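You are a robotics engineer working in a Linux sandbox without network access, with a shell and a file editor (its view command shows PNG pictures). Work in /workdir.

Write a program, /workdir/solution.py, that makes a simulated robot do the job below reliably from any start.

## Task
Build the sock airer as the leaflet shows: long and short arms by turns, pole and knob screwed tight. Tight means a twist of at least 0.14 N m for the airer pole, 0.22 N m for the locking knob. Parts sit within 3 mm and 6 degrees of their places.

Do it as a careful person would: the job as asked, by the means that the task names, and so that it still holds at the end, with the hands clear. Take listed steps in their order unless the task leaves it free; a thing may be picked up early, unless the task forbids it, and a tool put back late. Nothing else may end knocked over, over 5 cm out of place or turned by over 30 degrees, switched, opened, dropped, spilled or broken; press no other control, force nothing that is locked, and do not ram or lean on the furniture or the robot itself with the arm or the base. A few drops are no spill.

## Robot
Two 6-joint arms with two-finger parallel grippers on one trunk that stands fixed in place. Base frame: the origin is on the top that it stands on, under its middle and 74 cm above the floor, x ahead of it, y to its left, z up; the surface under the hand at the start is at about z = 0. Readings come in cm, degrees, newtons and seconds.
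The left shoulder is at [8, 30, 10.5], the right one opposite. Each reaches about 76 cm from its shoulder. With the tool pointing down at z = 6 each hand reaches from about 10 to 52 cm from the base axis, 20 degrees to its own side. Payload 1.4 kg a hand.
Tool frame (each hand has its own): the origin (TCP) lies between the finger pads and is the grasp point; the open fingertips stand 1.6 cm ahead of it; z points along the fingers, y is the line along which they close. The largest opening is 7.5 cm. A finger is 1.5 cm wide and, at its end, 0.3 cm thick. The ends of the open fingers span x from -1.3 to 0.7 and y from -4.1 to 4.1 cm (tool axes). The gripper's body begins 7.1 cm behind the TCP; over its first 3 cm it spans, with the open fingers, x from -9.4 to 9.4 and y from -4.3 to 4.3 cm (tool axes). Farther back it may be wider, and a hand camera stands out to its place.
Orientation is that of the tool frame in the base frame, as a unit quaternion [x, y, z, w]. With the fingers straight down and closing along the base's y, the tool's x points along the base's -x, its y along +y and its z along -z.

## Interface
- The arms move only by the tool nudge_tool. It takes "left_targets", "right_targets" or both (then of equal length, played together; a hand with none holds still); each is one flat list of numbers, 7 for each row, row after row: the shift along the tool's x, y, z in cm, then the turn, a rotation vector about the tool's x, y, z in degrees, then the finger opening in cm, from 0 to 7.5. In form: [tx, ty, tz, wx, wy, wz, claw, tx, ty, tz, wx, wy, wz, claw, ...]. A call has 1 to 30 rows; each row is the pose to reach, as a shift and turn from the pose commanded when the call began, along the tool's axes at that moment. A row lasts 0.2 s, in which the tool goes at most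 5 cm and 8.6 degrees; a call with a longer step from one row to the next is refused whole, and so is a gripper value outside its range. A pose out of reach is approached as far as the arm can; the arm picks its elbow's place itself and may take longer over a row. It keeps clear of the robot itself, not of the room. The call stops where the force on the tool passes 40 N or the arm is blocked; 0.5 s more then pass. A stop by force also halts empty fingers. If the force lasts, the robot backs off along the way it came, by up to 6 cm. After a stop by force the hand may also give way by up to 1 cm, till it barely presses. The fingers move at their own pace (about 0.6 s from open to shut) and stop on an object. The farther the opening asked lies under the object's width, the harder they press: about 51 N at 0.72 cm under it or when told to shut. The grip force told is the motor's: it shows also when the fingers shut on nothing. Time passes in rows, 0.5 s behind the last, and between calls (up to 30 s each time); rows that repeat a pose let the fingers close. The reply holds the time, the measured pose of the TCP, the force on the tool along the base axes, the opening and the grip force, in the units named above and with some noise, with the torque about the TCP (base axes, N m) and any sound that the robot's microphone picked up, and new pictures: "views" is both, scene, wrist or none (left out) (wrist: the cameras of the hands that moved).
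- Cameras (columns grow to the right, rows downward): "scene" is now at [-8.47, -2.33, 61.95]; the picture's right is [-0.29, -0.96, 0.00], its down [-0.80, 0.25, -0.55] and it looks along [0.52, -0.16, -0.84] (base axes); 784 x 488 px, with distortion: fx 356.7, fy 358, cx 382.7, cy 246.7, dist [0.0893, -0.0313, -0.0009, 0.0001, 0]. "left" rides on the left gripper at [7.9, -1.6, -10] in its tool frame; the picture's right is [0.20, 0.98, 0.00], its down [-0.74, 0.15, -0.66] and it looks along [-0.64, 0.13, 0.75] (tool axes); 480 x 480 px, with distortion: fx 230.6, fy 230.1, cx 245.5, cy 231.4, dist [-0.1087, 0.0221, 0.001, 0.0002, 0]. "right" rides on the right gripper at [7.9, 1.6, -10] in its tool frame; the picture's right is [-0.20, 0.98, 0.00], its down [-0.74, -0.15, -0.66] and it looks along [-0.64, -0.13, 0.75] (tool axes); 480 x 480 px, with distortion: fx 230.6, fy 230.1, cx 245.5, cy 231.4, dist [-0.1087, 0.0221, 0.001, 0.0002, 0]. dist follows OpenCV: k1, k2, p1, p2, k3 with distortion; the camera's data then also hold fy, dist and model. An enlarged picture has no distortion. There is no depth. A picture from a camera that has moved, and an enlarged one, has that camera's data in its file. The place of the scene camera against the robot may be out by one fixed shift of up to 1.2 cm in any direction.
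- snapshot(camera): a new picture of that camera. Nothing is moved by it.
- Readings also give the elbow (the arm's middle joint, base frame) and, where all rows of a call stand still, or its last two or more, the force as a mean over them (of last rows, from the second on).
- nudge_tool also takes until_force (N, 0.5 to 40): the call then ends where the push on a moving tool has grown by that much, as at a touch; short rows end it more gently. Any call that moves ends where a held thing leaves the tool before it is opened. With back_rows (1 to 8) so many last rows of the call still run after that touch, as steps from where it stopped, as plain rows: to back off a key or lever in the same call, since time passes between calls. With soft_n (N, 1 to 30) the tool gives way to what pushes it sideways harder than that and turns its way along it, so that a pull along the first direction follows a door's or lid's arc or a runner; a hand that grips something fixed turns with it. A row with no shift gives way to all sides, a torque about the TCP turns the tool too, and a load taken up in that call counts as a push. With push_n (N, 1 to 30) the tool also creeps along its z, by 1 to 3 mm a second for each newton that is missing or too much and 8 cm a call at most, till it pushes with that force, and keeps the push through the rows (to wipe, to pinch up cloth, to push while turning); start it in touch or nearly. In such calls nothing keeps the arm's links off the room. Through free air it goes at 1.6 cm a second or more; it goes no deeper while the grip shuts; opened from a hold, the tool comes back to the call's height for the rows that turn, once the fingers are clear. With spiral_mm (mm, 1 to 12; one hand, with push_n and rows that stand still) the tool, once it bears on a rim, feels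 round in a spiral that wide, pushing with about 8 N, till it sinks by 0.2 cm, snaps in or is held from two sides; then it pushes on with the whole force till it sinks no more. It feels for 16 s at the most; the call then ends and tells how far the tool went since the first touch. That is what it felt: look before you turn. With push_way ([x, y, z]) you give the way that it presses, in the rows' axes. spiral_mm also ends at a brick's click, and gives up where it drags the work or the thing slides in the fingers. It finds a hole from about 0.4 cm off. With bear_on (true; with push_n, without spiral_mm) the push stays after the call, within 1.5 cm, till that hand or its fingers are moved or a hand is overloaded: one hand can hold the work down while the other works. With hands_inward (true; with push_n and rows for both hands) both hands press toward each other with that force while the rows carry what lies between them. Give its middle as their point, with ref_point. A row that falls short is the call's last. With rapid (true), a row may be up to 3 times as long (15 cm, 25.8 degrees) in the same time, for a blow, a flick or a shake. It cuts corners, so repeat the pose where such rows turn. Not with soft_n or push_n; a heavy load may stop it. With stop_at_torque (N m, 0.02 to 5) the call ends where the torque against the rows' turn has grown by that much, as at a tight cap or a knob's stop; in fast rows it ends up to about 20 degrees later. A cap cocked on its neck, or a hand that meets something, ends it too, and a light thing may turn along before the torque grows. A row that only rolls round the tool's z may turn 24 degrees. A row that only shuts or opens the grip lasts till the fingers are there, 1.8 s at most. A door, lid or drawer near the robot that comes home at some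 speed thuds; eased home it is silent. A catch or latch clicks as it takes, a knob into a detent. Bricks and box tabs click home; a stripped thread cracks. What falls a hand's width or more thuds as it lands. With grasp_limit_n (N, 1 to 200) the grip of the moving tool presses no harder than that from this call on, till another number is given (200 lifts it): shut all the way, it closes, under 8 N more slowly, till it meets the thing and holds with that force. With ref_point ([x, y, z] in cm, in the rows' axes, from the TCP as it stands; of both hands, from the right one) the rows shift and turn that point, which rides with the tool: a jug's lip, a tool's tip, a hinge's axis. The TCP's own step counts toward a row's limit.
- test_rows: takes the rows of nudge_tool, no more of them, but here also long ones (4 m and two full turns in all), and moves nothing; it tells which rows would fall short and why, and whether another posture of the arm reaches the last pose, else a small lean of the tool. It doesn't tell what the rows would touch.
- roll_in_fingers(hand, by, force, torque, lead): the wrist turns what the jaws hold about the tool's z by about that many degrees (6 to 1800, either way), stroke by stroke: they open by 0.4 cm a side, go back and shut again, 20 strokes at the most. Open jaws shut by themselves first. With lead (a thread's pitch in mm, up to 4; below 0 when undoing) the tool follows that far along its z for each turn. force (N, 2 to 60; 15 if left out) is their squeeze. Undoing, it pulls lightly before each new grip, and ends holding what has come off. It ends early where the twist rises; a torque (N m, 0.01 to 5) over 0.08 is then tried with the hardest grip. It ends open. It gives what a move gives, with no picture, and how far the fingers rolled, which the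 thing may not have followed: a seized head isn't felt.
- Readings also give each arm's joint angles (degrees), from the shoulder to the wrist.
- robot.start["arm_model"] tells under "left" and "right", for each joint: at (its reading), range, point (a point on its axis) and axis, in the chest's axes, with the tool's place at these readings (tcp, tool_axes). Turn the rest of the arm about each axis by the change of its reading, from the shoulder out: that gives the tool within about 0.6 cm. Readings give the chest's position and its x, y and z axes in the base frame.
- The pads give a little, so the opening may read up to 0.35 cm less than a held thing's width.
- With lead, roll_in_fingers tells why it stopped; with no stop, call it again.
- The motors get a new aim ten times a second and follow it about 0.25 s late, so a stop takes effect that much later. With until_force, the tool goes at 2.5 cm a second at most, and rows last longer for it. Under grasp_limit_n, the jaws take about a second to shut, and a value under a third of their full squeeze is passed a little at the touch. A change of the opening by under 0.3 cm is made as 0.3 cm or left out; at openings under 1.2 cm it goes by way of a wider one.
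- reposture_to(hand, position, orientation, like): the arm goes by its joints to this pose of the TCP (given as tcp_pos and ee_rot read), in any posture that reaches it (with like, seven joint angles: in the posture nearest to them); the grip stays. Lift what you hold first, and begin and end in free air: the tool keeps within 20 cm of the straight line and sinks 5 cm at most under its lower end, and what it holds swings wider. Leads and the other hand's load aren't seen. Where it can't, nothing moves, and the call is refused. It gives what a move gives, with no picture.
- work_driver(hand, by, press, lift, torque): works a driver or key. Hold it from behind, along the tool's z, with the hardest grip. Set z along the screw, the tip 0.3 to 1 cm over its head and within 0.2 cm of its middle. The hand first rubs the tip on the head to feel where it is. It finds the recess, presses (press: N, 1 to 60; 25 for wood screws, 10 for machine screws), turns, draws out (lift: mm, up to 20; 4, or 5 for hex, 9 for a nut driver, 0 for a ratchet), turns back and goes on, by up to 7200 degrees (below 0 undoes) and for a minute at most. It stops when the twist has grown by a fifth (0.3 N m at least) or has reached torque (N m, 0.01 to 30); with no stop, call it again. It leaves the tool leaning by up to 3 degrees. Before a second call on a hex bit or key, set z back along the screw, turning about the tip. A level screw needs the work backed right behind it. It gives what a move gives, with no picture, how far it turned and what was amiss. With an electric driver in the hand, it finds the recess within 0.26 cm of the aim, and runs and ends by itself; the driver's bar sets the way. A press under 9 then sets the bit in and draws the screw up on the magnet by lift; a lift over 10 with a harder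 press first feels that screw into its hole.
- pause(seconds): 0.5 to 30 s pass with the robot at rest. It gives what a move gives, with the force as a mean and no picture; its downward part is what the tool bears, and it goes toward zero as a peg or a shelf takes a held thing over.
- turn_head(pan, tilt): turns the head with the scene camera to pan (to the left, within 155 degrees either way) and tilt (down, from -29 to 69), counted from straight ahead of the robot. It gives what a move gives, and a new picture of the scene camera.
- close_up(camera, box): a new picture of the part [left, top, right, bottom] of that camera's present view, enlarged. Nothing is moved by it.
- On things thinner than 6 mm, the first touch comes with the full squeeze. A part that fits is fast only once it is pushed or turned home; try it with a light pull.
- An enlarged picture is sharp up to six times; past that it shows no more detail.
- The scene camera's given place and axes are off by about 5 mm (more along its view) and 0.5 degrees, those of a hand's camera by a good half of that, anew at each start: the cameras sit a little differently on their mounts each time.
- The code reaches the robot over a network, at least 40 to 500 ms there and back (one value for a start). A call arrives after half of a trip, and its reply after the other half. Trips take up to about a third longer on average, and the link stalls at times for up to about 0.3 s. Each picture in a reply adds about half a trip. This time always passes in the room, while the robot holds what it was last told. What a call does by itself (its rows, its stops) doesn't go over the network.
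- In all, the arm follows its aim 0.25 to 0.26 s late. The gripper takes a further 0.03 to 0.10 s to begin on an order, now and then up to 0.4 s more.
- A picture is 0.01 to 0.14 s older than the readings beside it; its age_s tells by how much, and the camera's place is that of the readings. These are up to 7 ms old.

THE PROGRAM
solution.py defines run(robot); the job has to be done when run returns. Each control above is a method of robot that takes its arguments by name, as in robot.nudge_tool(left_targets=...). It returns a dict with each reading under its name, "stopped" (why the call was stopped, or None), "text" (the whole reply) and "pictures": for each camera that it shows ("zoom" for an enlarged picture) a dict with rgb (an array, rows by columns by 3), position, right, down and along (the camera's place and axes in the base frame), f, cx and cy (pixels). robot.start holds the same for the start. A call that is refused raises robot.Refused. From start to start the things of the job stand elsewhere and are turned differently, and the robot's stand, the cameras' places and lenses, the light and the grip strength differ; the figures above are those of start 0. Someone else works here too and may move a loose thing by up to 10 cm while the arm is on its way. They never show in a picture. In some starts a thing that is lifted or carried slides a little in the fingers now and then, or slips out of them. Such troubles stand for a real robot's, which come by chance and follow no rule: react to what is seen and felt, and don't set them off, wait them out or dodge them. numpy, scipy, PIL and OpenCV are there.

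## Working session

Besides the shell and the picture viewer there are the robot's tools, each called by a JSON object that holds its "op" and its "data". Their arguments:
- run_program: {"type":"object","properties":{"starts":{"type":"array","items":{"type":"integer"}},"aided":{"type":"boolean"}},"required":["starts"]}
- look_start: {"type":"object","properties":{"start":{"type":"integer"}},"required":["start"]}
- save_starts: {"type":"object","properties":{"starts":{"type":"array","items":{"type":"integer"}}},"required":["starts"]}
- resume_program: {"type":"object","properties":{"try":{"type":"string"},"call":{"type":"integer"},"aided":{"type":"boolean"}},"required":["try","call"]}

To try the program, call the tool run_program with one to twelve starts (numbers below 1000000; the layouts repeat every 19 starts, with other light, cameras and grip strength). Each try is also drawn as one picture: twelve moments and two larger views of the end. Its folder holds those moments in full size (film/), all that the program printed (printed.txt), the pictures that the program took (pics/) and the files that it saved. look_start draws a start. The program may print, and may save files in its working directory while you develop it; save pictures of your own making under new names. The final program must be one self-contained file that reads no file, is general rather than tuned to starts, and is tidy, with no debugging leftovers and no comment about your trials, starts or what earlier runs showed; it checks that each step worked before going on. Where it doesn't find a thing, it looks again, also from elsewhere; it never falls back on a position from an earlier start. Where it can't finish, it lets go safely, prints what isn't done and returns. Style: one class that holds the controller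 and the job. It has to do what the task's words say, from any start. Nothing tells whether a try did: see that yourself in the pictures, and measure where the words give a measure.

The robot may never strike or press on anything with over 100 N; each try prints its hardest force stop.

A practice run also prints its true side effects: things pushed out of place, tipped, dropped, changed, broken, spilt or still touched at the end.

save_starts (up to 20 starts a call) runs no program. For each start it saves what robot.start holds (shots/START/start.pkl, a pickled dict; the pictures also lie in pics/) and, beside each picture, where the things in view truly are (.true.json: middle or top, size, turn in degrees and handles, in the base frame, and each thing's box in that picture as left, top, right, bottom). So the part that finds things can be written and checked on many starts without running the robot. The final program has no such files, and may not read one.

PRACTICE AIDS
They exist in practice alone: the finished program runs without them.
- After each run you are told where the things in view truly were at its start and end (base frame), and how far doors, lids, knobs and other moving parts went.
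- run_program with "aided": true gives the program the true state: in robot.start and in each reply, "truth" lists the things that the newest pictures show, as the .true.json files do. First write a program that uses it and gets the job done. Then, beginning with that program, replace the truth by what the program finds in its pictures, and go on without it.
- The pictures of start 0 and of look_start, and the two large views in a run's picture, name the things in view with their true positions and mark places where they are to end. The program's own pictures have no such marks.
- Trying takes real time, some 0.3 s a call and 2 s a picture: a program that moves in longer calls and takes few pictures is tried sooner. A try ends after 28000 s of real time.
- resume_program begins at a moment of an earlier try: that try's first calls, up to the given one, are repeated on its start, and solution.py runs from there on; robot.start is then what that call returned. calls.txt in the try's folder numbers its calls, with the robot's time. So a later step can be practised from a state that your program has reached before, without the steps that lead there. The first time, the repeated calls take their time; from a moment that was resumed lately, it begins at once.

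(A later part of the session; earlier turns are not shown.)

{"op": "run_program", "data": {"starts": [383,384,385,386,387,388,389,390,391,392,393,394]}}

```text
start 383: the program ran to its end; ended at 1137 s after 632 calls; force stops 0; side effects: none; picture: runs/055_start383/film.png
truly, at the start (base frame, cm): airer hub middle [43.6, 17.6, 1.6], turned 95.0 degrees; long airer arm middle [29.4, 17.6, 3.0], turned 0.0 degrees; long airer arm middle [29.4, 13.2, 3.0], turned 0.0 degrees; long airer arm middle [29.4, 8.8, 3.0], turned 0.0 degrees; long airer arm middle [29.4, 4.4, 3.0], turned 0.0 degrees; short airer arm middle [27.6, -40.4, 3.0], turned 0.0 degrees; short airer arm middle [27.6, -44.8, 3.0], turned 0.0 degrees; short airer arm middle [27.6, -49.2, 3.0], turned 0.0 degrees; short airer arm middle [27.6, -53.6, 3.0], turned 0.0 degrees; hub cover middle [37.1, -4.0, 0.7], turned 50.0 degrees; airer pole middle [47.5, -55.5, 10.4], turned -90.0 degrees; locking knob middle [52.7, -41.3, 1.6], turned 107.0 degrees; airer foot middle [33.0, -18.0, 2.3], turned -90.0 degrees
truly, at the end (base frame, cm): airer hub middle [33.0, -18.0, 18.0], turned 161.0 degrees; long airer arm middle [36.0, -10.2, 18.6], turned 69.0 degrees; long airer arm middle [40.8, -20.9, 18.6], turned -21.0 degrees; long airer arm middle [30.0, -25.8, 18.6], turned -111.0 degrees; long airer arm middle [25.1, -15.0, 18.6], turned 159.0 degrees; short airer arm middle [30.2, -11.9, 18.6], turned 114.0 degrees; short airer arm middle [26.9, -20.7, 18.6], turned -156.0 degrees; short airer arm middle [35.7, -24.0, 18.6], turned -66.0 degrees; short airer arm middle [39.0, -15.3, 18.6], turned 24.0 degrees; hub cover middle [33.0, -18.0, 20.4], turned 97.0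 degrees; airer pole middle [33.0, -18.0, 12.8], turned 5.0 degrees; locking knob middle [33.0, -18.0, 22.6], turned 106.0 degrees
Setback: the right arm was stopped in row 7 (right hand): the held thing left the tool; the commanded pose is now the measured one.
The pole took a twist of 0.29 N m.
The pole is fitted.
The hub is fitted.
The long 4 is fitted.
The long 1 is fitted.
The long 3 is fitted.
The long 2 is fitted.
The short 2 is fitted.
The short 1 is fitted.
The short 3 is fitted.
The short 4 is fitted.
The cover is fitted.
The knob took a twist of 0.44 N m.
The knob is fitted.
The airer is built.

start 384: the program ran to its end; ended at 1042 s after 646 calls; force stops 0; side effects: none; picture: runs/055_start384/film.png
truly, at the start (base frame, cm): airer hub middle [43.2, 9.7, 1.6], turned 16.0 degrees; long airer arm middle [29.4, 17.6, 3.0], turned 0.0 degrees; long airer arm middle [29.4, 13.2, 3.0], turned 0.0 degrees; long airer arm middle [29.4, 8.8, 3.0], turned 0.0 degrees; long airer arm middle [29.4, 4.4, 3.0], turned 0.0 degrees; short airer arm middle [27.6, -40.4, 3.0], turned 0.0 degrees; short airer arm middle [27.6, -44.8, 3.0], turned 0.0 degrees; short airer arm middle [27.6, -49.2, 3.0], turned 0.0 degrees; short airer arm middle [27.6, -53.6, 3.0], turned 0.0 degrees; hub cover middle [32.6, 26.0, 0.7], turned 126.0 degrees; airer pole middle [47.5, -55.5, 10.4], turned -90.0 degrees; locking knob middle [50.1, -38.3, 2.6], turned 86.0 degrees; airer foot middle [33.0, -18.0, 2.3], turned -90.0 degrees
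truly, at the end (base frame, cm): airer hub middle [33.0, -18.0, 18.0], turned 68.0 degrees; long airer arm middle [36.3, -10.3, 18.6], turned 67.0 degrees; long airer arm middle [40.7, -21.3, 18.6], turned -23.0 degrees; long airer arm middle [29.7, -25.8, 18.6], turned -113.0 degrees; long airer arm middle [25.3, -14.7, 18.6], turned 157.0 degrees; short airer arm middle [30.5, -11.9, 18.6], turned 111.0 degrees; short airer arm middle [26.8, -20.5, 18.6], turned -159.0 degrees; short airer arm middle [35.5, -24.2, 18.6], turned -68.0 degrees; short airer arm middle [39.2, -15.6, 18.6], turned 22.0 degrees; hub cover middle [33.0, -18.0, 20.4], turned -25.0 degrees; airer pole middle [33.0, -18.0, 12.8], turned 13.0 degrees; locking knob middle [33.0, -18.0, 22.6], turned 84.0 degrees
The pole took a twist of 0.33 N m.
The pole is fitted.
The hub is fitted.
The long 4 is fitted.
The long 3 is fitted.
The long 1 is fitted.
The long 2 is fitted.
The short 1 is fitted.
The short 4 is fitted.
The short 2 is fitted.
The short 3 is fitted.
The cover isn't where it was seen.
The cover is fitted.
The knob took a twist of 0.41 N m.
The knob is fitted.
The airer is built.

start 385: the program ran to its end; ended at 998 s after 607 calls; force stops 0; side effects: none; picture: runs/055_start385/film.png
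truly, at the start (base frame, cm): airer hub middle [33.7, -6.6, 1.6], turned -26.0 degrees; long airer arm middle [24.4, 12.6, 3.0], turned 0.0 degrees; long airer arm middle [24.4, 8.2, 3.0], turned 0.0 degrees; long airer arm middle [24.4, 3.8, 3.0], turned 0.0 degrees; long airer arm middle [24.4, -0.6, 3.0], turned 0.0 degrees; short airer arm middle [22.6, -45.4, 3.0], turned 0.0 degrees; short airer arm middle [22.6, -49.8, 3.0], turned 0.0 degrees; short airer arm middle [22.6, -54.2, 3.0], turned 0.0 degrees; short airer arm middle [22.6, -58.6, 3.0], turned 0.0 degrees; hub cover middle [8.7, -10.7, 0.7], turned -91.0 degrees; airer pole middle [42.5, -60.5, 10.4], turned -90.0 degrees; locking knob middle [33.1, -43.2, 1.6], turned 92.0 degrees; leaflet middle [53.4, -18.0, 13.3], turned -92.0 degrees; airer foot middle [28.0, -23.0, 2.3], turned -90.0 degrees
truly, at the end (base frame, cm): airer hub middle [27.8, -23.1, 18.0], turned 17.0 degrees; long airer arm middle [32.0, -15.8, 18.6], turned 60.0 degrees; long airer arm middle [35.2, -27.2, 18.6], turned -30.0 degrees; long airer arm middle [23.7, -30.4, 18.6], turned -120.0 degrees; long airer arm middle [20.5, -19.0, 18.6], turned 151.0 degrees; short airer arm middle [26.1, -16.7, 18.6], turned 105.0 degrees; short airer arm middle [21.4, -24.9, 18.6], turned -165.0 degrees; short airer arm middle [29.6, -29.5, 18.6], turned -75.0 degrees; short airer arm middle [34.2, -21.3, 18.6], turned 15.0 degrees; hub cover middle [27.9, -23.1, 20.4], turned -125.0 degrees; airer pole middle [27.8, -23.0, 12.8], turned 20.0 degrees; locking knob middle [27.8, -23.0, 22.6], turned 94.0 degrees
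The pole took a twist of 0.28 N m.
The pole is fitted.
The hub isn't where it was seen.
The hub is fitted.
The long 4 is fitted.
The long 3 is fitted.
The long 2 is fitted.
The long 1 is fitted.
The short 1 is fitted.
The short 3 is fitted.
The short 2 is fitted.
The short 4 is fitted.
The cover is fitted.
The knob took a twist of 0.43 N m.
The knob is fitted.
The airer is built.

start 386: the program ran to its end; ended at 1312 s after 670 calls; force stops 0; side effects: none; picture: runs/055_start386/film.png
truly, at the start (base frame, cm): airer hub middle [41.7, 25.7, 1.6], turned -17.0 degrees; long airer arm middle [29.4, 17.6, 3.0], turned 0.0 degrees; long airer arm middle [29.4, 13.2, 3.0], turned 0.0 degrees; long airer arm middle [29.4, 8.8, 3.0], turned 0.0 degrees; long airer arm middle [29.4, 4.4, 3.0], turned 0.0 degrees; short airer arm middle [27.6, -40.4, 3.0], turned 0.0 degrees; short airer arm middle [27.6, -44.8, 3.0], turned 0.0 degrees; short airer arm middle [27.6, -49.2, 3.0], turned 0.0 degrees; short airer arm middle [27.6, -53.6, 3.0], turned 0.0 degrees; hub cover middle [18.7, -1.7, 0.7], turned 68.0 degrees; airer pole middle [47.5, -55.5, 10.4], turned -90.0 degrees; locking knob middle [47.5, -44.4, 2.6], turned 70.0 degrees; airer foot middle [33.0, -18.0, 2.3], turned -90.0 degrees
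truly, at the end (base frame, cm): airer hub middle [33.0, -18.0, 18.0], turned 24.0 degrees; long airer arm middle [36.2, -10.3, 18.6], turned 67.0 degrees; long airer arm middle [40.7, -21.2, 18.6], turned -23.0 degrees; long airer arm middle [29.8, -25.8, 18.6], turned -113.0 degrees; long airer arm middle [25.2, -14.8, 18.6], turned 157.0 degrees; short airer arm middle [30.4, -11.9, 18.6], turned 112.0 degrees; short airer arm middle [26.9, -20.6, 18.6], turned -158.0 degrees; short airer arm middle [35.5, -24.1, 18.6], turned -68.0 degrees; short airer arm middle [39.1, -15.5, 18.6], turned 23.0 degrees; hub cover middle [32.9, -18.0, 20.4], turned 29.0 degrees; airer pole middle [32.9, -18.0, 12.8], turned -25.0 degrees; locking knob middle [32.9, -18.0, 22.6], turned 89.0 degrees
The pole took a twist of 0.36 N m.
The pole is fitted.
The hub is fitted.
The long 4 is fitted.
The long 3 is fitted.
The long 1 is fitted.
The long 2 is fitted.
The short 1 is fitted.
The short 2 is fitted.
The short 4 is fitted.
The short 3 is fitted.
The cover is fitted.
The knob took a twist of 0.39 N m.
The knob is fitted.
The airer is built.

start 387: the program ran to its end; ended at 1213 s after 641 calls; force stops 0; side effects: none; picture: runs/055_start387/film.png
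truly, at the start (base frame, cm): airer hub middle [42.4, -3.1, 1.6], turned -71.0 degrees; long airer arm middle [29.4, 17.6, 3.0], turned 0.0 degrees; long airer arm middle [29.4, 13.2, 3.0], turned 0.0 degrees; long airer arm middle [29.4, 8.8, 3.0], turned 0.0 degrees; long airer arm middle [29.4, 4.4, 3.0], turned 0.0 degrees; short airer arm middle [27.6, -40.4, 3.0], turned 0.0 degrees; short airer arm middle [27.6, -44.8, 3.0], turned 0.0 degrees; short airer arm middle [27.6, -49.2, 3.0], turned 0.0 degrees; short airer arm middle [27.6, -53.6, 3.0], turned 0.0 degrees; hub cover middle [47.7, 13.5, 0.7], turned 171.0 degrees; airer pole middle [47.5, -55.5, 10.4], turned -90.0 degrees; locking knob middle [46.6, -35.0, 1.6], turned 37.0 degrees; airer foot middle [33.0, -18.0, 2.3], turned -90.0 degrees
truly, at the end (base frame, cm): airer hub middle [33.0, -18.0, 18.0], turned 1.0 degrees; long airer arm middle [38.9, -12.1, 18.6], turned 44.0 degrees; long airer arm middle [38.8, -24.0, 18.6], turned -46.0 degrees; long airer arm middle [27.0, -23.9, 18.6], turned -136.0 degrees; long airer arm middle [27.1, -12.0, 18.6], turned 135.0 degrees; short airer arm middle [33.0, -11.3, 18.6], turned 89.0 degrees; short airer arm middle [26.3, -17.9, 18.6], turned 179.0 degrees; short airer arm middle [32.9, -24.6, 18.6], turned -91.0 degrees; short airer arm middle [39.6, -18.0, 18.6], turned -1.0 degrees; hub cover middle [33.0, -18.0, 20.4], turned -4.0 degrees; airer pole middle [33.0, -18.0, 12.8], turned 11.0 degrees; locking knob middle [33.0, -18.0, 22.6], turned 1.0 degrees
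The pole took a twist of 0.31 N m.
The pole is fitted.
The hub is fitted.
The long 1 is fitted.
The long 2 is fitted.
The long 3 is fitted.
The long 4 is fitted.
The short 1 is fitted.
The short 2 is fitted.
The short 3 is fitted.
The short 4 is fitted.
The cover isn't where it was seen.
The cover is fitted.
The knob took a twist of 0.38 N m.
The knob is fitted.
The airer is built.

start 388: the program ran to its end; ended at 905 s after 598 calls; force stops 0; side effects: none; picture: runs/055_start388/film.png
truly, at the start (base frame, cm): airer hub middle [47.9, -21.8, 1.6], turned -177.0 degrees; long airer arm middle [29.4, 7.6, 3.0], turned 0.0 degrees; long airer arm middle [29.4, 3.2, 3.0], turned 0.0 degrees; long airer arm middle [29.4, -1.2, 3.0], turned 0.0 degrees; long airer arm middle [29.4, -5.6, 3.0], turned 0.0 degrees; short airer arm middle [27.6, -50.4, 3.0], turned 0.0 degrees; short airer arm middle [27.6, -54.8, 3.0], turned 0.0 degrees; short airer arm middle [27.6, -59.2, 3.0], turned 0.0 degrees; short airer arm middle [27.6, -63.6, 3.0], turned 0.0 degrees; hub cover middle [50.0, 2.4, 0.7], turned 124.0 degrees; airer pole middle [47.5, -65.5, 10.4], turned -90.0 degrees; locking knob middle [50.8, -60.4, 2.6], turned -82.0 degrees; airer foot middle [33.0, -28.0, 2.3], turned -90.0 degrees
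truly, at the end (base frame, cm): airer hub middle [32.9, -28.0, 18.0], turned -87.0 degrees; long airer arm middle [38.8, -22.0, 18.6], turned 46.0 degrees; long airer arm middle [39.0, -33.8, 18.6], turned -44.0 degrees; long airer arm middle [27.1, -34.0, 18.6], turned -134.0 degrees; long airer arm middle [26.9, -22.2, 18.6], turned 136.0 degrees; short airer arm middle [32.8, -21.4, 18.6], turned 91.0 degrees; short airer arm middle [26.3, -28.1, 18.6], turned -179.0 degrees; short airer arm middle [33.1, -34.6, 18.6], turned -89.0 degrees; short airer arm middle [39.6, -27.9, 18.6], turned 1.0 degrees; hub cover middle [33.0, -28.0, 20.4], turned 77.0 degrees; airer pole middle [33.0, -28.0, 12.8], turned -12.0 degrees; locking knob middle [33.0, -28.0, 22.6], turned -68.0 degrees
The pole took a twist of 0.40 N m.
The pole is fitted.
The hub is fitted.
The long 4 is fitted.
The long 3 is fitted.
The long 2 is fitted.
The long 1 is fitted.
The short 1 is fitted.
The short 2 is fitted.
The short 3 is fitted.
The short 4 is fitted.
The cover is fitted.
The knob took a twist of 0.47 N m.
The knob is fitted.
The airer is built.

start 389: the program ran to its end; ended at 940 s after 623 calls; force stops 0; side effects: none; picture: runs/055_start389/film.png
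truly, at the start (base frame, cm): airer hub middle [20.2, 15.7, 1.6], turned 176.0 degrees; long airer arm middle [29.4, 7.6, 3.0], turned 0.0 degrees; long airer arm middle [29.4, 3.2, 3.0], turned 0.0 degrees; long airer arm middle [29.4, -1.2, 3.0], turned 0.0 degrees; long airer arm middle [29.4, -5.6, 3.0], turned 0.0 degrees; short airer arm middle [27.6, -50.4, 3.0], turned 0.0 degrees; short airer arm middle [27.6, -54.8, 3.0], turned 0.0 degrees; short airer arm middle [27.6, -59.2, 3.0], turned 0.0 degrees; short airer arm middle [27.6, -63.6, 3.0], turned 0.0 degrees; hub cover middle [33.2, -14.5, 0.7], turned 94.0 degrees; airer pole middle [47.5, -65.5, 10.4], turned -90.0 degrees; locking knob middle [38.5, -54.9, 1.6], turned 31.0 degrees; airer foot middle [33.0, -28.0, 2.3], turned -90.0 degrees; leaflet middle [58.7, -14.7, 13.3], turned -87.0 degrees
truly, at the end (base frame, cm): airer hub middle [32.9, -28.0, 18.0], turned -177.0 degrees; long airer arm middle [38.7, -21.9, 18.6], turned 46.0 degrees; long airer arm middle [39.0, -33.7, 18.6], turned -44.0 degrees; long airer arm middle [27.2, -34.0, 18.6], turned -133.0 degrees; long airer arm middle [26.8, -22.2, 18.6], turned 137.0 degrees; short airer arm middle [32.8, -21.3, 18.6], turned 91.0 degrees; short airer arm middle [26.3, -28.1, 18.6], turned -179.0 degrees; short airer arm middle [33.1, -34.6, 18.6], turned -89.0 degrees; short airer arm middle [39.6, -27.8, 18.6], turned 1.0 degrees; hub cover middle [33.0, -28.0, 20.4], turned 111.0 degrees; airer pole middle [33.0, -28.0, 12.8], turned -15.0 degrees; locking knob middle [33.0, -28.0, 22.6], turned 54.0 degrees
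The pole took a twist of 0.32 N m.
The pole is fitted.
The hub is fitted.
The long 1 is fitted.
The long 4 is fitted.
The long 2 is fitted.
The long 3 is fitted.
The short 1 is fitted.
The short 2 is fitted.
The short 3 is fitted.
The short 4 is fitted.
The cover is fitted.
The knob took a twist of 0.41 N m.
The knob is fitted.
The airer is built.

start 390: the program ran to its end; ended at 1093 s after 608 calls; force stops 0; side effects: none; picture: runs/055_start390/film.png
truly, at the start (base frame, cm): airer hub middle [50.8, 15.0, 1.6], turned -21.0 degrees; long airer arm middle [29.4, 17.6, 3.0], turned 0.0 degrees; long airer arm middle [29.4, 13.2, 3.0], turned 0.0 degrees; long airer arm middle [29.4, 8.8, 3.0], turned 0.0 degrees; long airer arm middle [29.4, 4.4, 3.0], turned 0.0 degrees; short airer arm middle [27.6, -40.4, 3.0], turned 0.0 degrees; short airer arm middle [27.6, -44.8, 3.0], turned 0.0 degrees; short airer arm middle [27.6, -49.2, 3.0], turned 0.0 degrees; short airer arm middle [27.6, -53.6, 3.0], turned 0.0 degrees; hub cover middle [36.9, -1.3, 0.7], turned 10.0 degrees; airer pole middle [47.5, -55.5, 10.4], turned -90.0 degrees; locking knob middle [50.5, -44.1, 2.6], turned 47.0 degrees; airer foot middle [33.0, -18.0, 2.3], turned -90.0 degrees
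truly, at the end (base frame, cm): airer hub middle [33.0, -18.0, 18.0], turned 25.0 degrees; long airer arm middle [36.0, -10.2, 18.6], turned 69.0 degrees; long airer arm middle [40.8, -21.0, 18.6], turned -21.0 degrees; long airer arm middle [29.9, -25.8, 18.6], turned -112.0 degrees; long airer arm middle [25.1, -15.0, 18.6], turned 159.0 degrees; short airer arm middle [30.3, -11.9, 18.6], turned 114.0 degrees; short airer arm middle [26.9, -20.6, 18.6], turned -157.0 degrees; short airer arm middle [35.6, -24.1, 18.6], turned -67.0 degrees; short airer arm middle [39.1, -15.3, 18.6], turned 23.0 degrees; hub cover middle [33.0, -18.0, 20.4], turned 16.0 degrees; airer pole middle [33.0, -18.0, 12.8], turned 14.0 degrees; locking knob middle [33.0, -18.0, 22.6], turned 65.0 degrees
The pole took a twist of 0.32 N m.
The pole is fitted.
The hub is fitted.
The long 4 is fitted.
The long 3 is fitted.
The long 1 is fitted.
The long 2 is fitted.
The short 1 is fitted.
The short 4 is fitted.
The short 2 is fitted.
The short 3 is fitted.
The cover is fitted.
The knob took a twist of 0.42 N m.
The knob is fitted.
The airer is built.

start 391: the program ran to its end; ended at 982 s after 644 calls; force stops 0; side effects: none; picture: runs/055_start391/film.png
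truly, at the start (base frame, cm): airer hub middle [54.6, 17.5, 1.6], turned -70.0 degrees; long airer arm middle [29.4, 17.6, 3.0], turned 0.0 degrees; long airer arm middle [29.4, 13.2, 3.0], turned 0.0 degrees; long airer arm middle [29.4, 8.8, 3.0], turned 0.0 degrees; long airer arm middle [29.4, 4.4, 3.0], turned 0.0 degrees; short airer arm middle [27.6, -40.4, 3.0], turned 0.0 degrees; short airer arm middle [27.6, -44.8, 3.0], turned 0.0 degrees; short airer arm middle [27.6, -49.2, 3.0], turned 0.0 degrees; short airer arm middle [27.6, -53.6, 3.0], turned 0.0 degrees; hub cover middle [43.3, 1.8, 0.7], turned 48.0 degrees; airer pole middle [47.5, -55.5, 10.4], turned -90.0 degrees; locking knob middle [45.4, -42.3, 2.6], turned 139.0 degrees; airer foot middle [33.0, -18.0, 2.3], turned -90.0 degrees
truly, at the end (base frame, cm): airer hub middle [32.9, -18.0, 18.0], turned -20.0 degrees; long airer arm middle [36.0, -10.2, 18.6], turned 69.0 degrees; long airer arm middle [40.7, -21.1, 18.6], turned -22.0 degrees; long airer arm middle [29.9, -25.8, 18.6], turned -112.0 degrees; long airer arm middle [25.1, -14.9, 18.6], turned 159.0 degrees; short airer arm middle [30.3, -11.9, 18.6], turned 113.0 degrees; short airer arm middle [26.9, -20.6, 18.6], turned -157.0 degrees; short airer arm middle [35.5, -24.1, 18.6], turned -68.0 degrees; short airer arm middle [39.0, -15.3, 18.6], turned 23.0 degrees; hub cover middle [33.0, -18.0, 20.4], turned 69.0 degrees; airer pole middle [33.0, -18.0, 12.8], turned -29.0 degrees; locking knob middle [33.0, -18.0, 22.6], turned 162.0 degrees
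The pole took a twist of 0.28 N m.
The pole is fitted.
The hub is fitted.
The long 4 is fitted.
The long 3 is fitted.
The long 1 is fitted.
The long 2 is fitted.
The short 2 is fitted.
The short 3 is fitted.
The short 1 is fitted.
The short 4 is fitted.
The cover is fitted.
The knob took a twist of 0.44 N m.
The knob is fitted.
The airer is built.

start 392: the program ran to its end; ended at 1191 s after 621 calls; force stops 0; side effects: none; picture: runs/055_start392/film.png
truly, at the start (base frame, cm): airer hub middle [45.9, 9.9, 1.6], turned 0.0 degrees; long airer arm middle [24.4, 12.6, 3.0], turned 0.0 degrees; long airer arm middle [24.4, 8.2, 3.0], turned 0.0 degrees; long airer arm middle [24.4, 3.8, 3.0], turned 0.0 degrees; long airer arm middle [24.4, -0.6, 3.0], turned 0.0 degrees; short airer arm middle [22.6, -45.4, 3.0], turned 0.0 degrees; short airer arm middle [22.6, -49.8, 3.0], turned 0.0 degrees; short airer arm middle [22.6, -54.2, 3.0], turned 0.0 degrees; short airer arm middle [22.6, -58.6, 3.0], turned 0.0 degrees; hub cover middle [32.1, 18.4, 0.7], turned 169.0 degrees; airer pole middle [42.5, -60.5, 10.4], turned -90.0 degrees; locking knob middle [33.6, -39.7, 1.6], turned -121.0 degrees; leaflet middle [53.6, -20.2, 13.3], turned -98.0 degrees; airer foot middle [28.0, -23.0, 2.3], turned -90.0 degrees
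truly, at the end (base frame, cm): airer hub middle [27.9, -23.0, 18.0], turned 66.0 degrees; long airer arm middle [31.5, -15.4, 18.6], turned 65.0 degrees; long airer arm middle [35.5, -26.6, 18.6], turned -26.0 degrees; long airer arm middle [24.3, -30.6, 18.6], turned -116.0 degrees; long airer arm middle [20.3, -19.4, 18.6], turned 155.0 degrees; short airer arm middle [25.7, -16.7, 18.6], turned 110.0 degrees; short airer arm middle [21.7, -25.2, 18.6], turned -161.0 degrees; short airer arm middle [30.1, -29.2, 18.6], turned -71.0 degrees; short airer arm middle [34.2, -20.8, 18.6], turned 19.0 degrees; hub cover middle [27.9, -23.0, 20.4], turned 122.0 degrees; airer pole middle [28.0, -23.0, 12.8], turned -12.0 degrees; locking knob middle [28.0, -23.0, 22.6], turned -170.0 degrees
The pole took a twist of 0.34 N m.
The pole is fitted.
The hub is fitted.
The long 4 is fitted.
The long 1 is fitted.
The long 2 is fitted.
The long 3 is fitted.
The short 1 is fitted.
The short 2 is fitted.
The short 3 is fitted.
The short 4 is fitted.
The cover is fitted.
The knob took a twist of 0.44 N m.
The knob is fitted.
The airer is built.

start 393: the program ran to its end; ended at 1156 s after 652 calls; force stops 0; side effects: none; picture: runs/055_start393/film.png
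truly, at the start (base frame, cm): airer hub middle [23.0, 27.2, 1.6], turned 173.0 degrees; long airer arm middle [29.4, 17.6, 3.0], turned 0.0 degrees; long airer arm middle [29.4, 13.2, 3.0], turned 0.0 degrees; long airer arm middle [29.4, 8.8, 3.0], turned 0.0 degrees; long airer arm middle [29.4, 4.4, 3.0], turned 0.0 degrees; short airer arm middle [27.6, -40.4, 3.0], turned 0.0 degrees; short airer arm middle [27.6, -44.8, 3.0], turned 0.0 degrees; short airer arm middle [27.6, -49.2, 3.0], turned 0.0 degrees; short airer arm middle [27.6, -53.6, 3.0], turned 0.0 degrees; hub cover middle [41.8, -3.2, 0.7], turned -14.0 degrees; airer pole middle [47.5, -55.5, 10.4], turned -90.0 degrees; locking knob middle [34.0, -43.5, 1.5], turned 55.0 degrees; airer foot middle [33.0, -18.0, 2.3], turned -90.0 degrees
truly, at the end (base frame, cm): airer hub middle [33.0, -18.0, 18.0], turned -157.0 degrees; long airer arm middle [36.2, -10.2, 18.6], turned 67.0 degrees; long airer arm middle [40.7, -21.3, 18.6], turned -23.0 degrees; long airer arm middle [29.7, -25.7, 18.6], turned -113.0 degrees; long airer arm middle [25.2, -14.7, 18.6], turned 157.0 degrees; short airer arm middle [30.5, -11.8, 18.6], turned 112.0 degrees; short airer arm middle [26.8, -20.4, 18.6], turned -159.0 degrees; short airer arm middle [35.4, -24.1, 18.6], turned -69.0 degrees; short airer arm middle [39.1, -15.5, 18.6], turned 22.0 degrees; hub cover middle [33.0, -18.0, 20.4], turned 16.0 degrees; airer pole middle [33.0, -18.0, 12.8], turned 6.0 degrees; locking knob middle [33.0, -18.0, 22.6], turned 44.0 degrees
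The pole took a twist of 0.27 N m.
The pole is fitted.
The hub is fitted.
The long 4 is fitted.
The long 2 is fitted.
The long 3 is fitted.
The long 1 is fitted.
The short 3 is fitted.
The short 4 is fitted.
The short 1 is fitted.
The short 2 is fitted.
The cover is fitted.
The knob took a twist of 0.43 N m.
The knob is fitted.
The airer is built.

start 394: the program ran to its end; ended at 1212 s after 649 calls; force stops 0; side effects: none; picture: runs/055_start394/film.png
truly, at the start (base frame, cm): airer hub middle [42.4, 6.5, 1.6], turned -67.0 degrees; long airer arm middle [29.4, 17.6, 3.0], turned 0.0 degrees; long airer arm middle [29.4, 13.2, 3.0], turned 0.0 degrees; long airer arm middle [29.4, 8.8, 3.0], turned 0.0 degrees; long airer arm middle [29.4, 4.4, 3.0], turned 0.0 degrees; short airer arm middle [27.6, -40.4, 3.0], turned 0.0 degrees; short airer arm middle [27.6, -44.8, 3.0], turned 0.0 degrees; short airer arm middle [27.6, -49.2, 3.0], turned 0.0 degrees; short airer arm middle [27.6, -53.6, 3.0], turned 0.0 degrees; hub cover middle [35.0, 27.2, 0.7], turned -168.0 degrees; airer pole middle [47.5, -55.5, 10.4], turned -90.0 degrees; locking knob middle [39.0, -34.8, 1.6], turned -172.0 degrees; airer foot middle [33.0, -18.0, 2.3], turned -90.0 degrees
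truly, at the end (base frame, cm): airer hub middle [32.8, -18.1, 18.0], turned 24.0 degrees; long airer arm middle [36.1, -10.4, 18.6], turned 67.0 degrees; long airer arm middle [40.6, -21.4, 18.6], turned -23.0 degrees; long airer arm middle [29.6, -25.9, 18.6], turned -113.0 degrees; long airer arm middle [25.1, -14.9, 18.6], turned 157.0 degrees; short airer arm middle [30.3, -12.0, 18.6], turned 112.0 degrees; short airer arm middle [26.7, -20.7, 18.6], turned -158.0 degrees; short airer arm middle [35.4, -24.3, 18.6], turned -68.0 degrees; short airer arm middle [39.0, -15.6, 18.6], turned 22.0 degrees; hub cover middle [32.9, -18.1, 20.4], turned 37.0 degrees; airer pole middle [32.9, -18.1, 12.8], turned -40.0 degrees; locking knob middle [32.9, -18.1, 22.6], turned 147.0 degrees
The pole took a twist of 0.33 N m.
The pole is fitted.
The hub is fitted.
The long 4 is fitted.
The long 3 is fitted.
The long 2 is fitted.
The long 1 is fitted.
The short 3 is fitted.
The short 2 is fitted.
The short 1 is fitted.
The short 4 is fitted.
The cover is fitted.
The knob took a twist of 0.43 N m.
The knob is fitted.
The airer is built.
```

View /workdir/runs/055_start383/film.png

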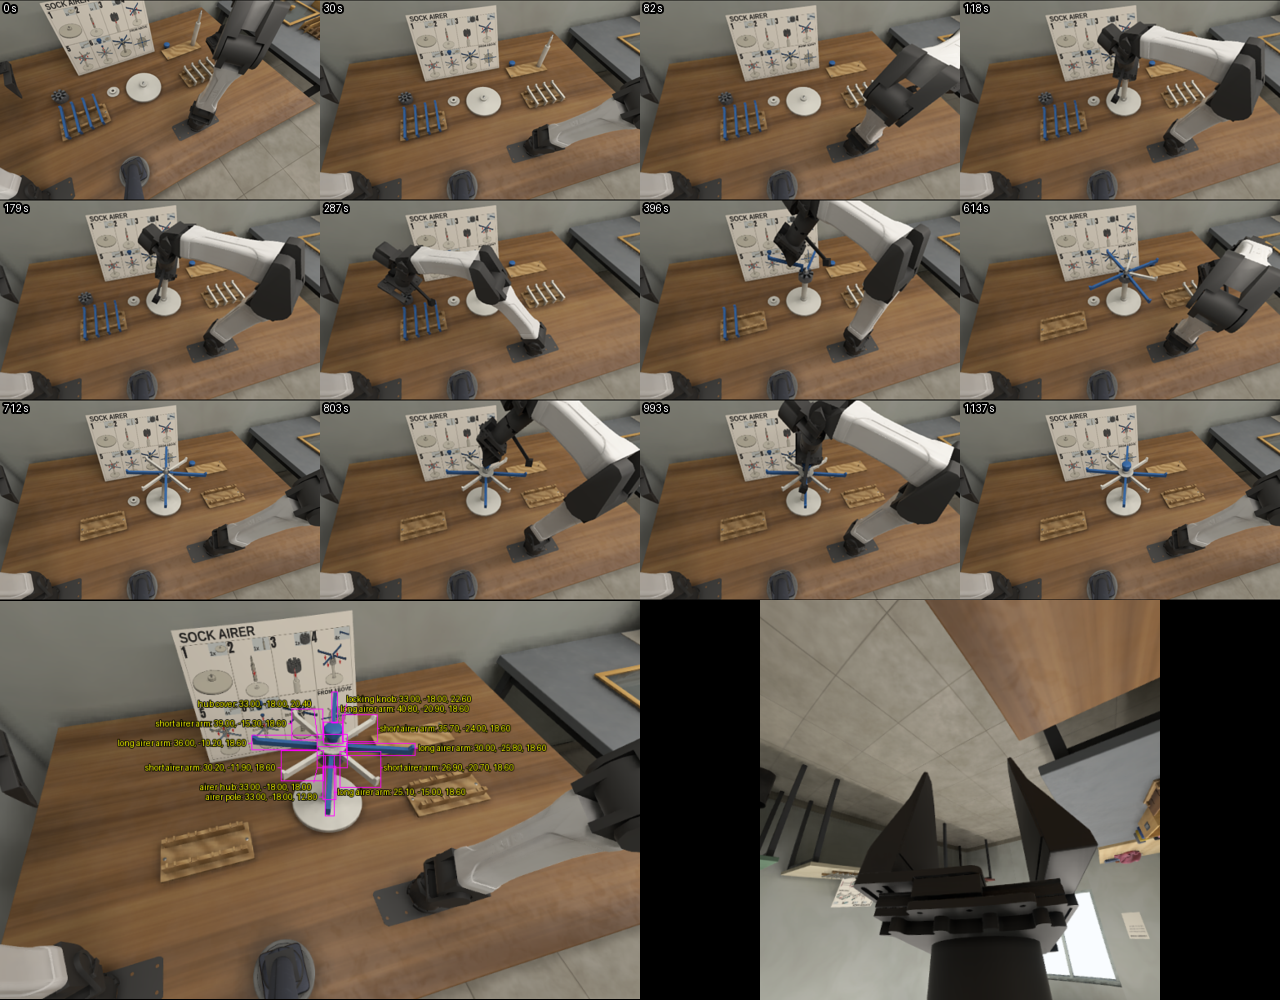

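```bash
cd /workdir; cmp solution.py runs/055_start394/solution.py && echo "solution.py is the file that was run"; tail -25 solution.py; grep -n "^class " solution.py; grep -cE "note_state|self\.note\(|checkpoint" solution.py
```

```text
solution.py is the file that was run
                self.mount(name)
                print(f"The {name} is fitted.")
                if name in ARMS and self.done >= set(ARMS):
                    self.review()
                setbacks = 0
            except (Setback, self.robot.Refused) as setback:
                print(f"Setback: {setback}.")
                setbacks, troubled = setbacks + 1, True

    def finish(self):
        """Lets go of everything, takes the hands clear and tells how the job stands."""
        for hand in HANDS:
            with suppress(Setback, self.robot.Refused):
                self.retreat(hand)
                if self.held(hand):
                    self.put_away(hand)
                self.park(hand)
        missing = [name for name in ORDER if name not in self.done or not self.seated(name)]
        print("Not fitted: " + ", ".join(missing) + "." if missing else "The airer is built.")


def run(robot):
    airer = SockAirer(robot)
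    airer.build()
    airer.finish()
602:class Setback(Exception):
606:class SockAirer:
0
```

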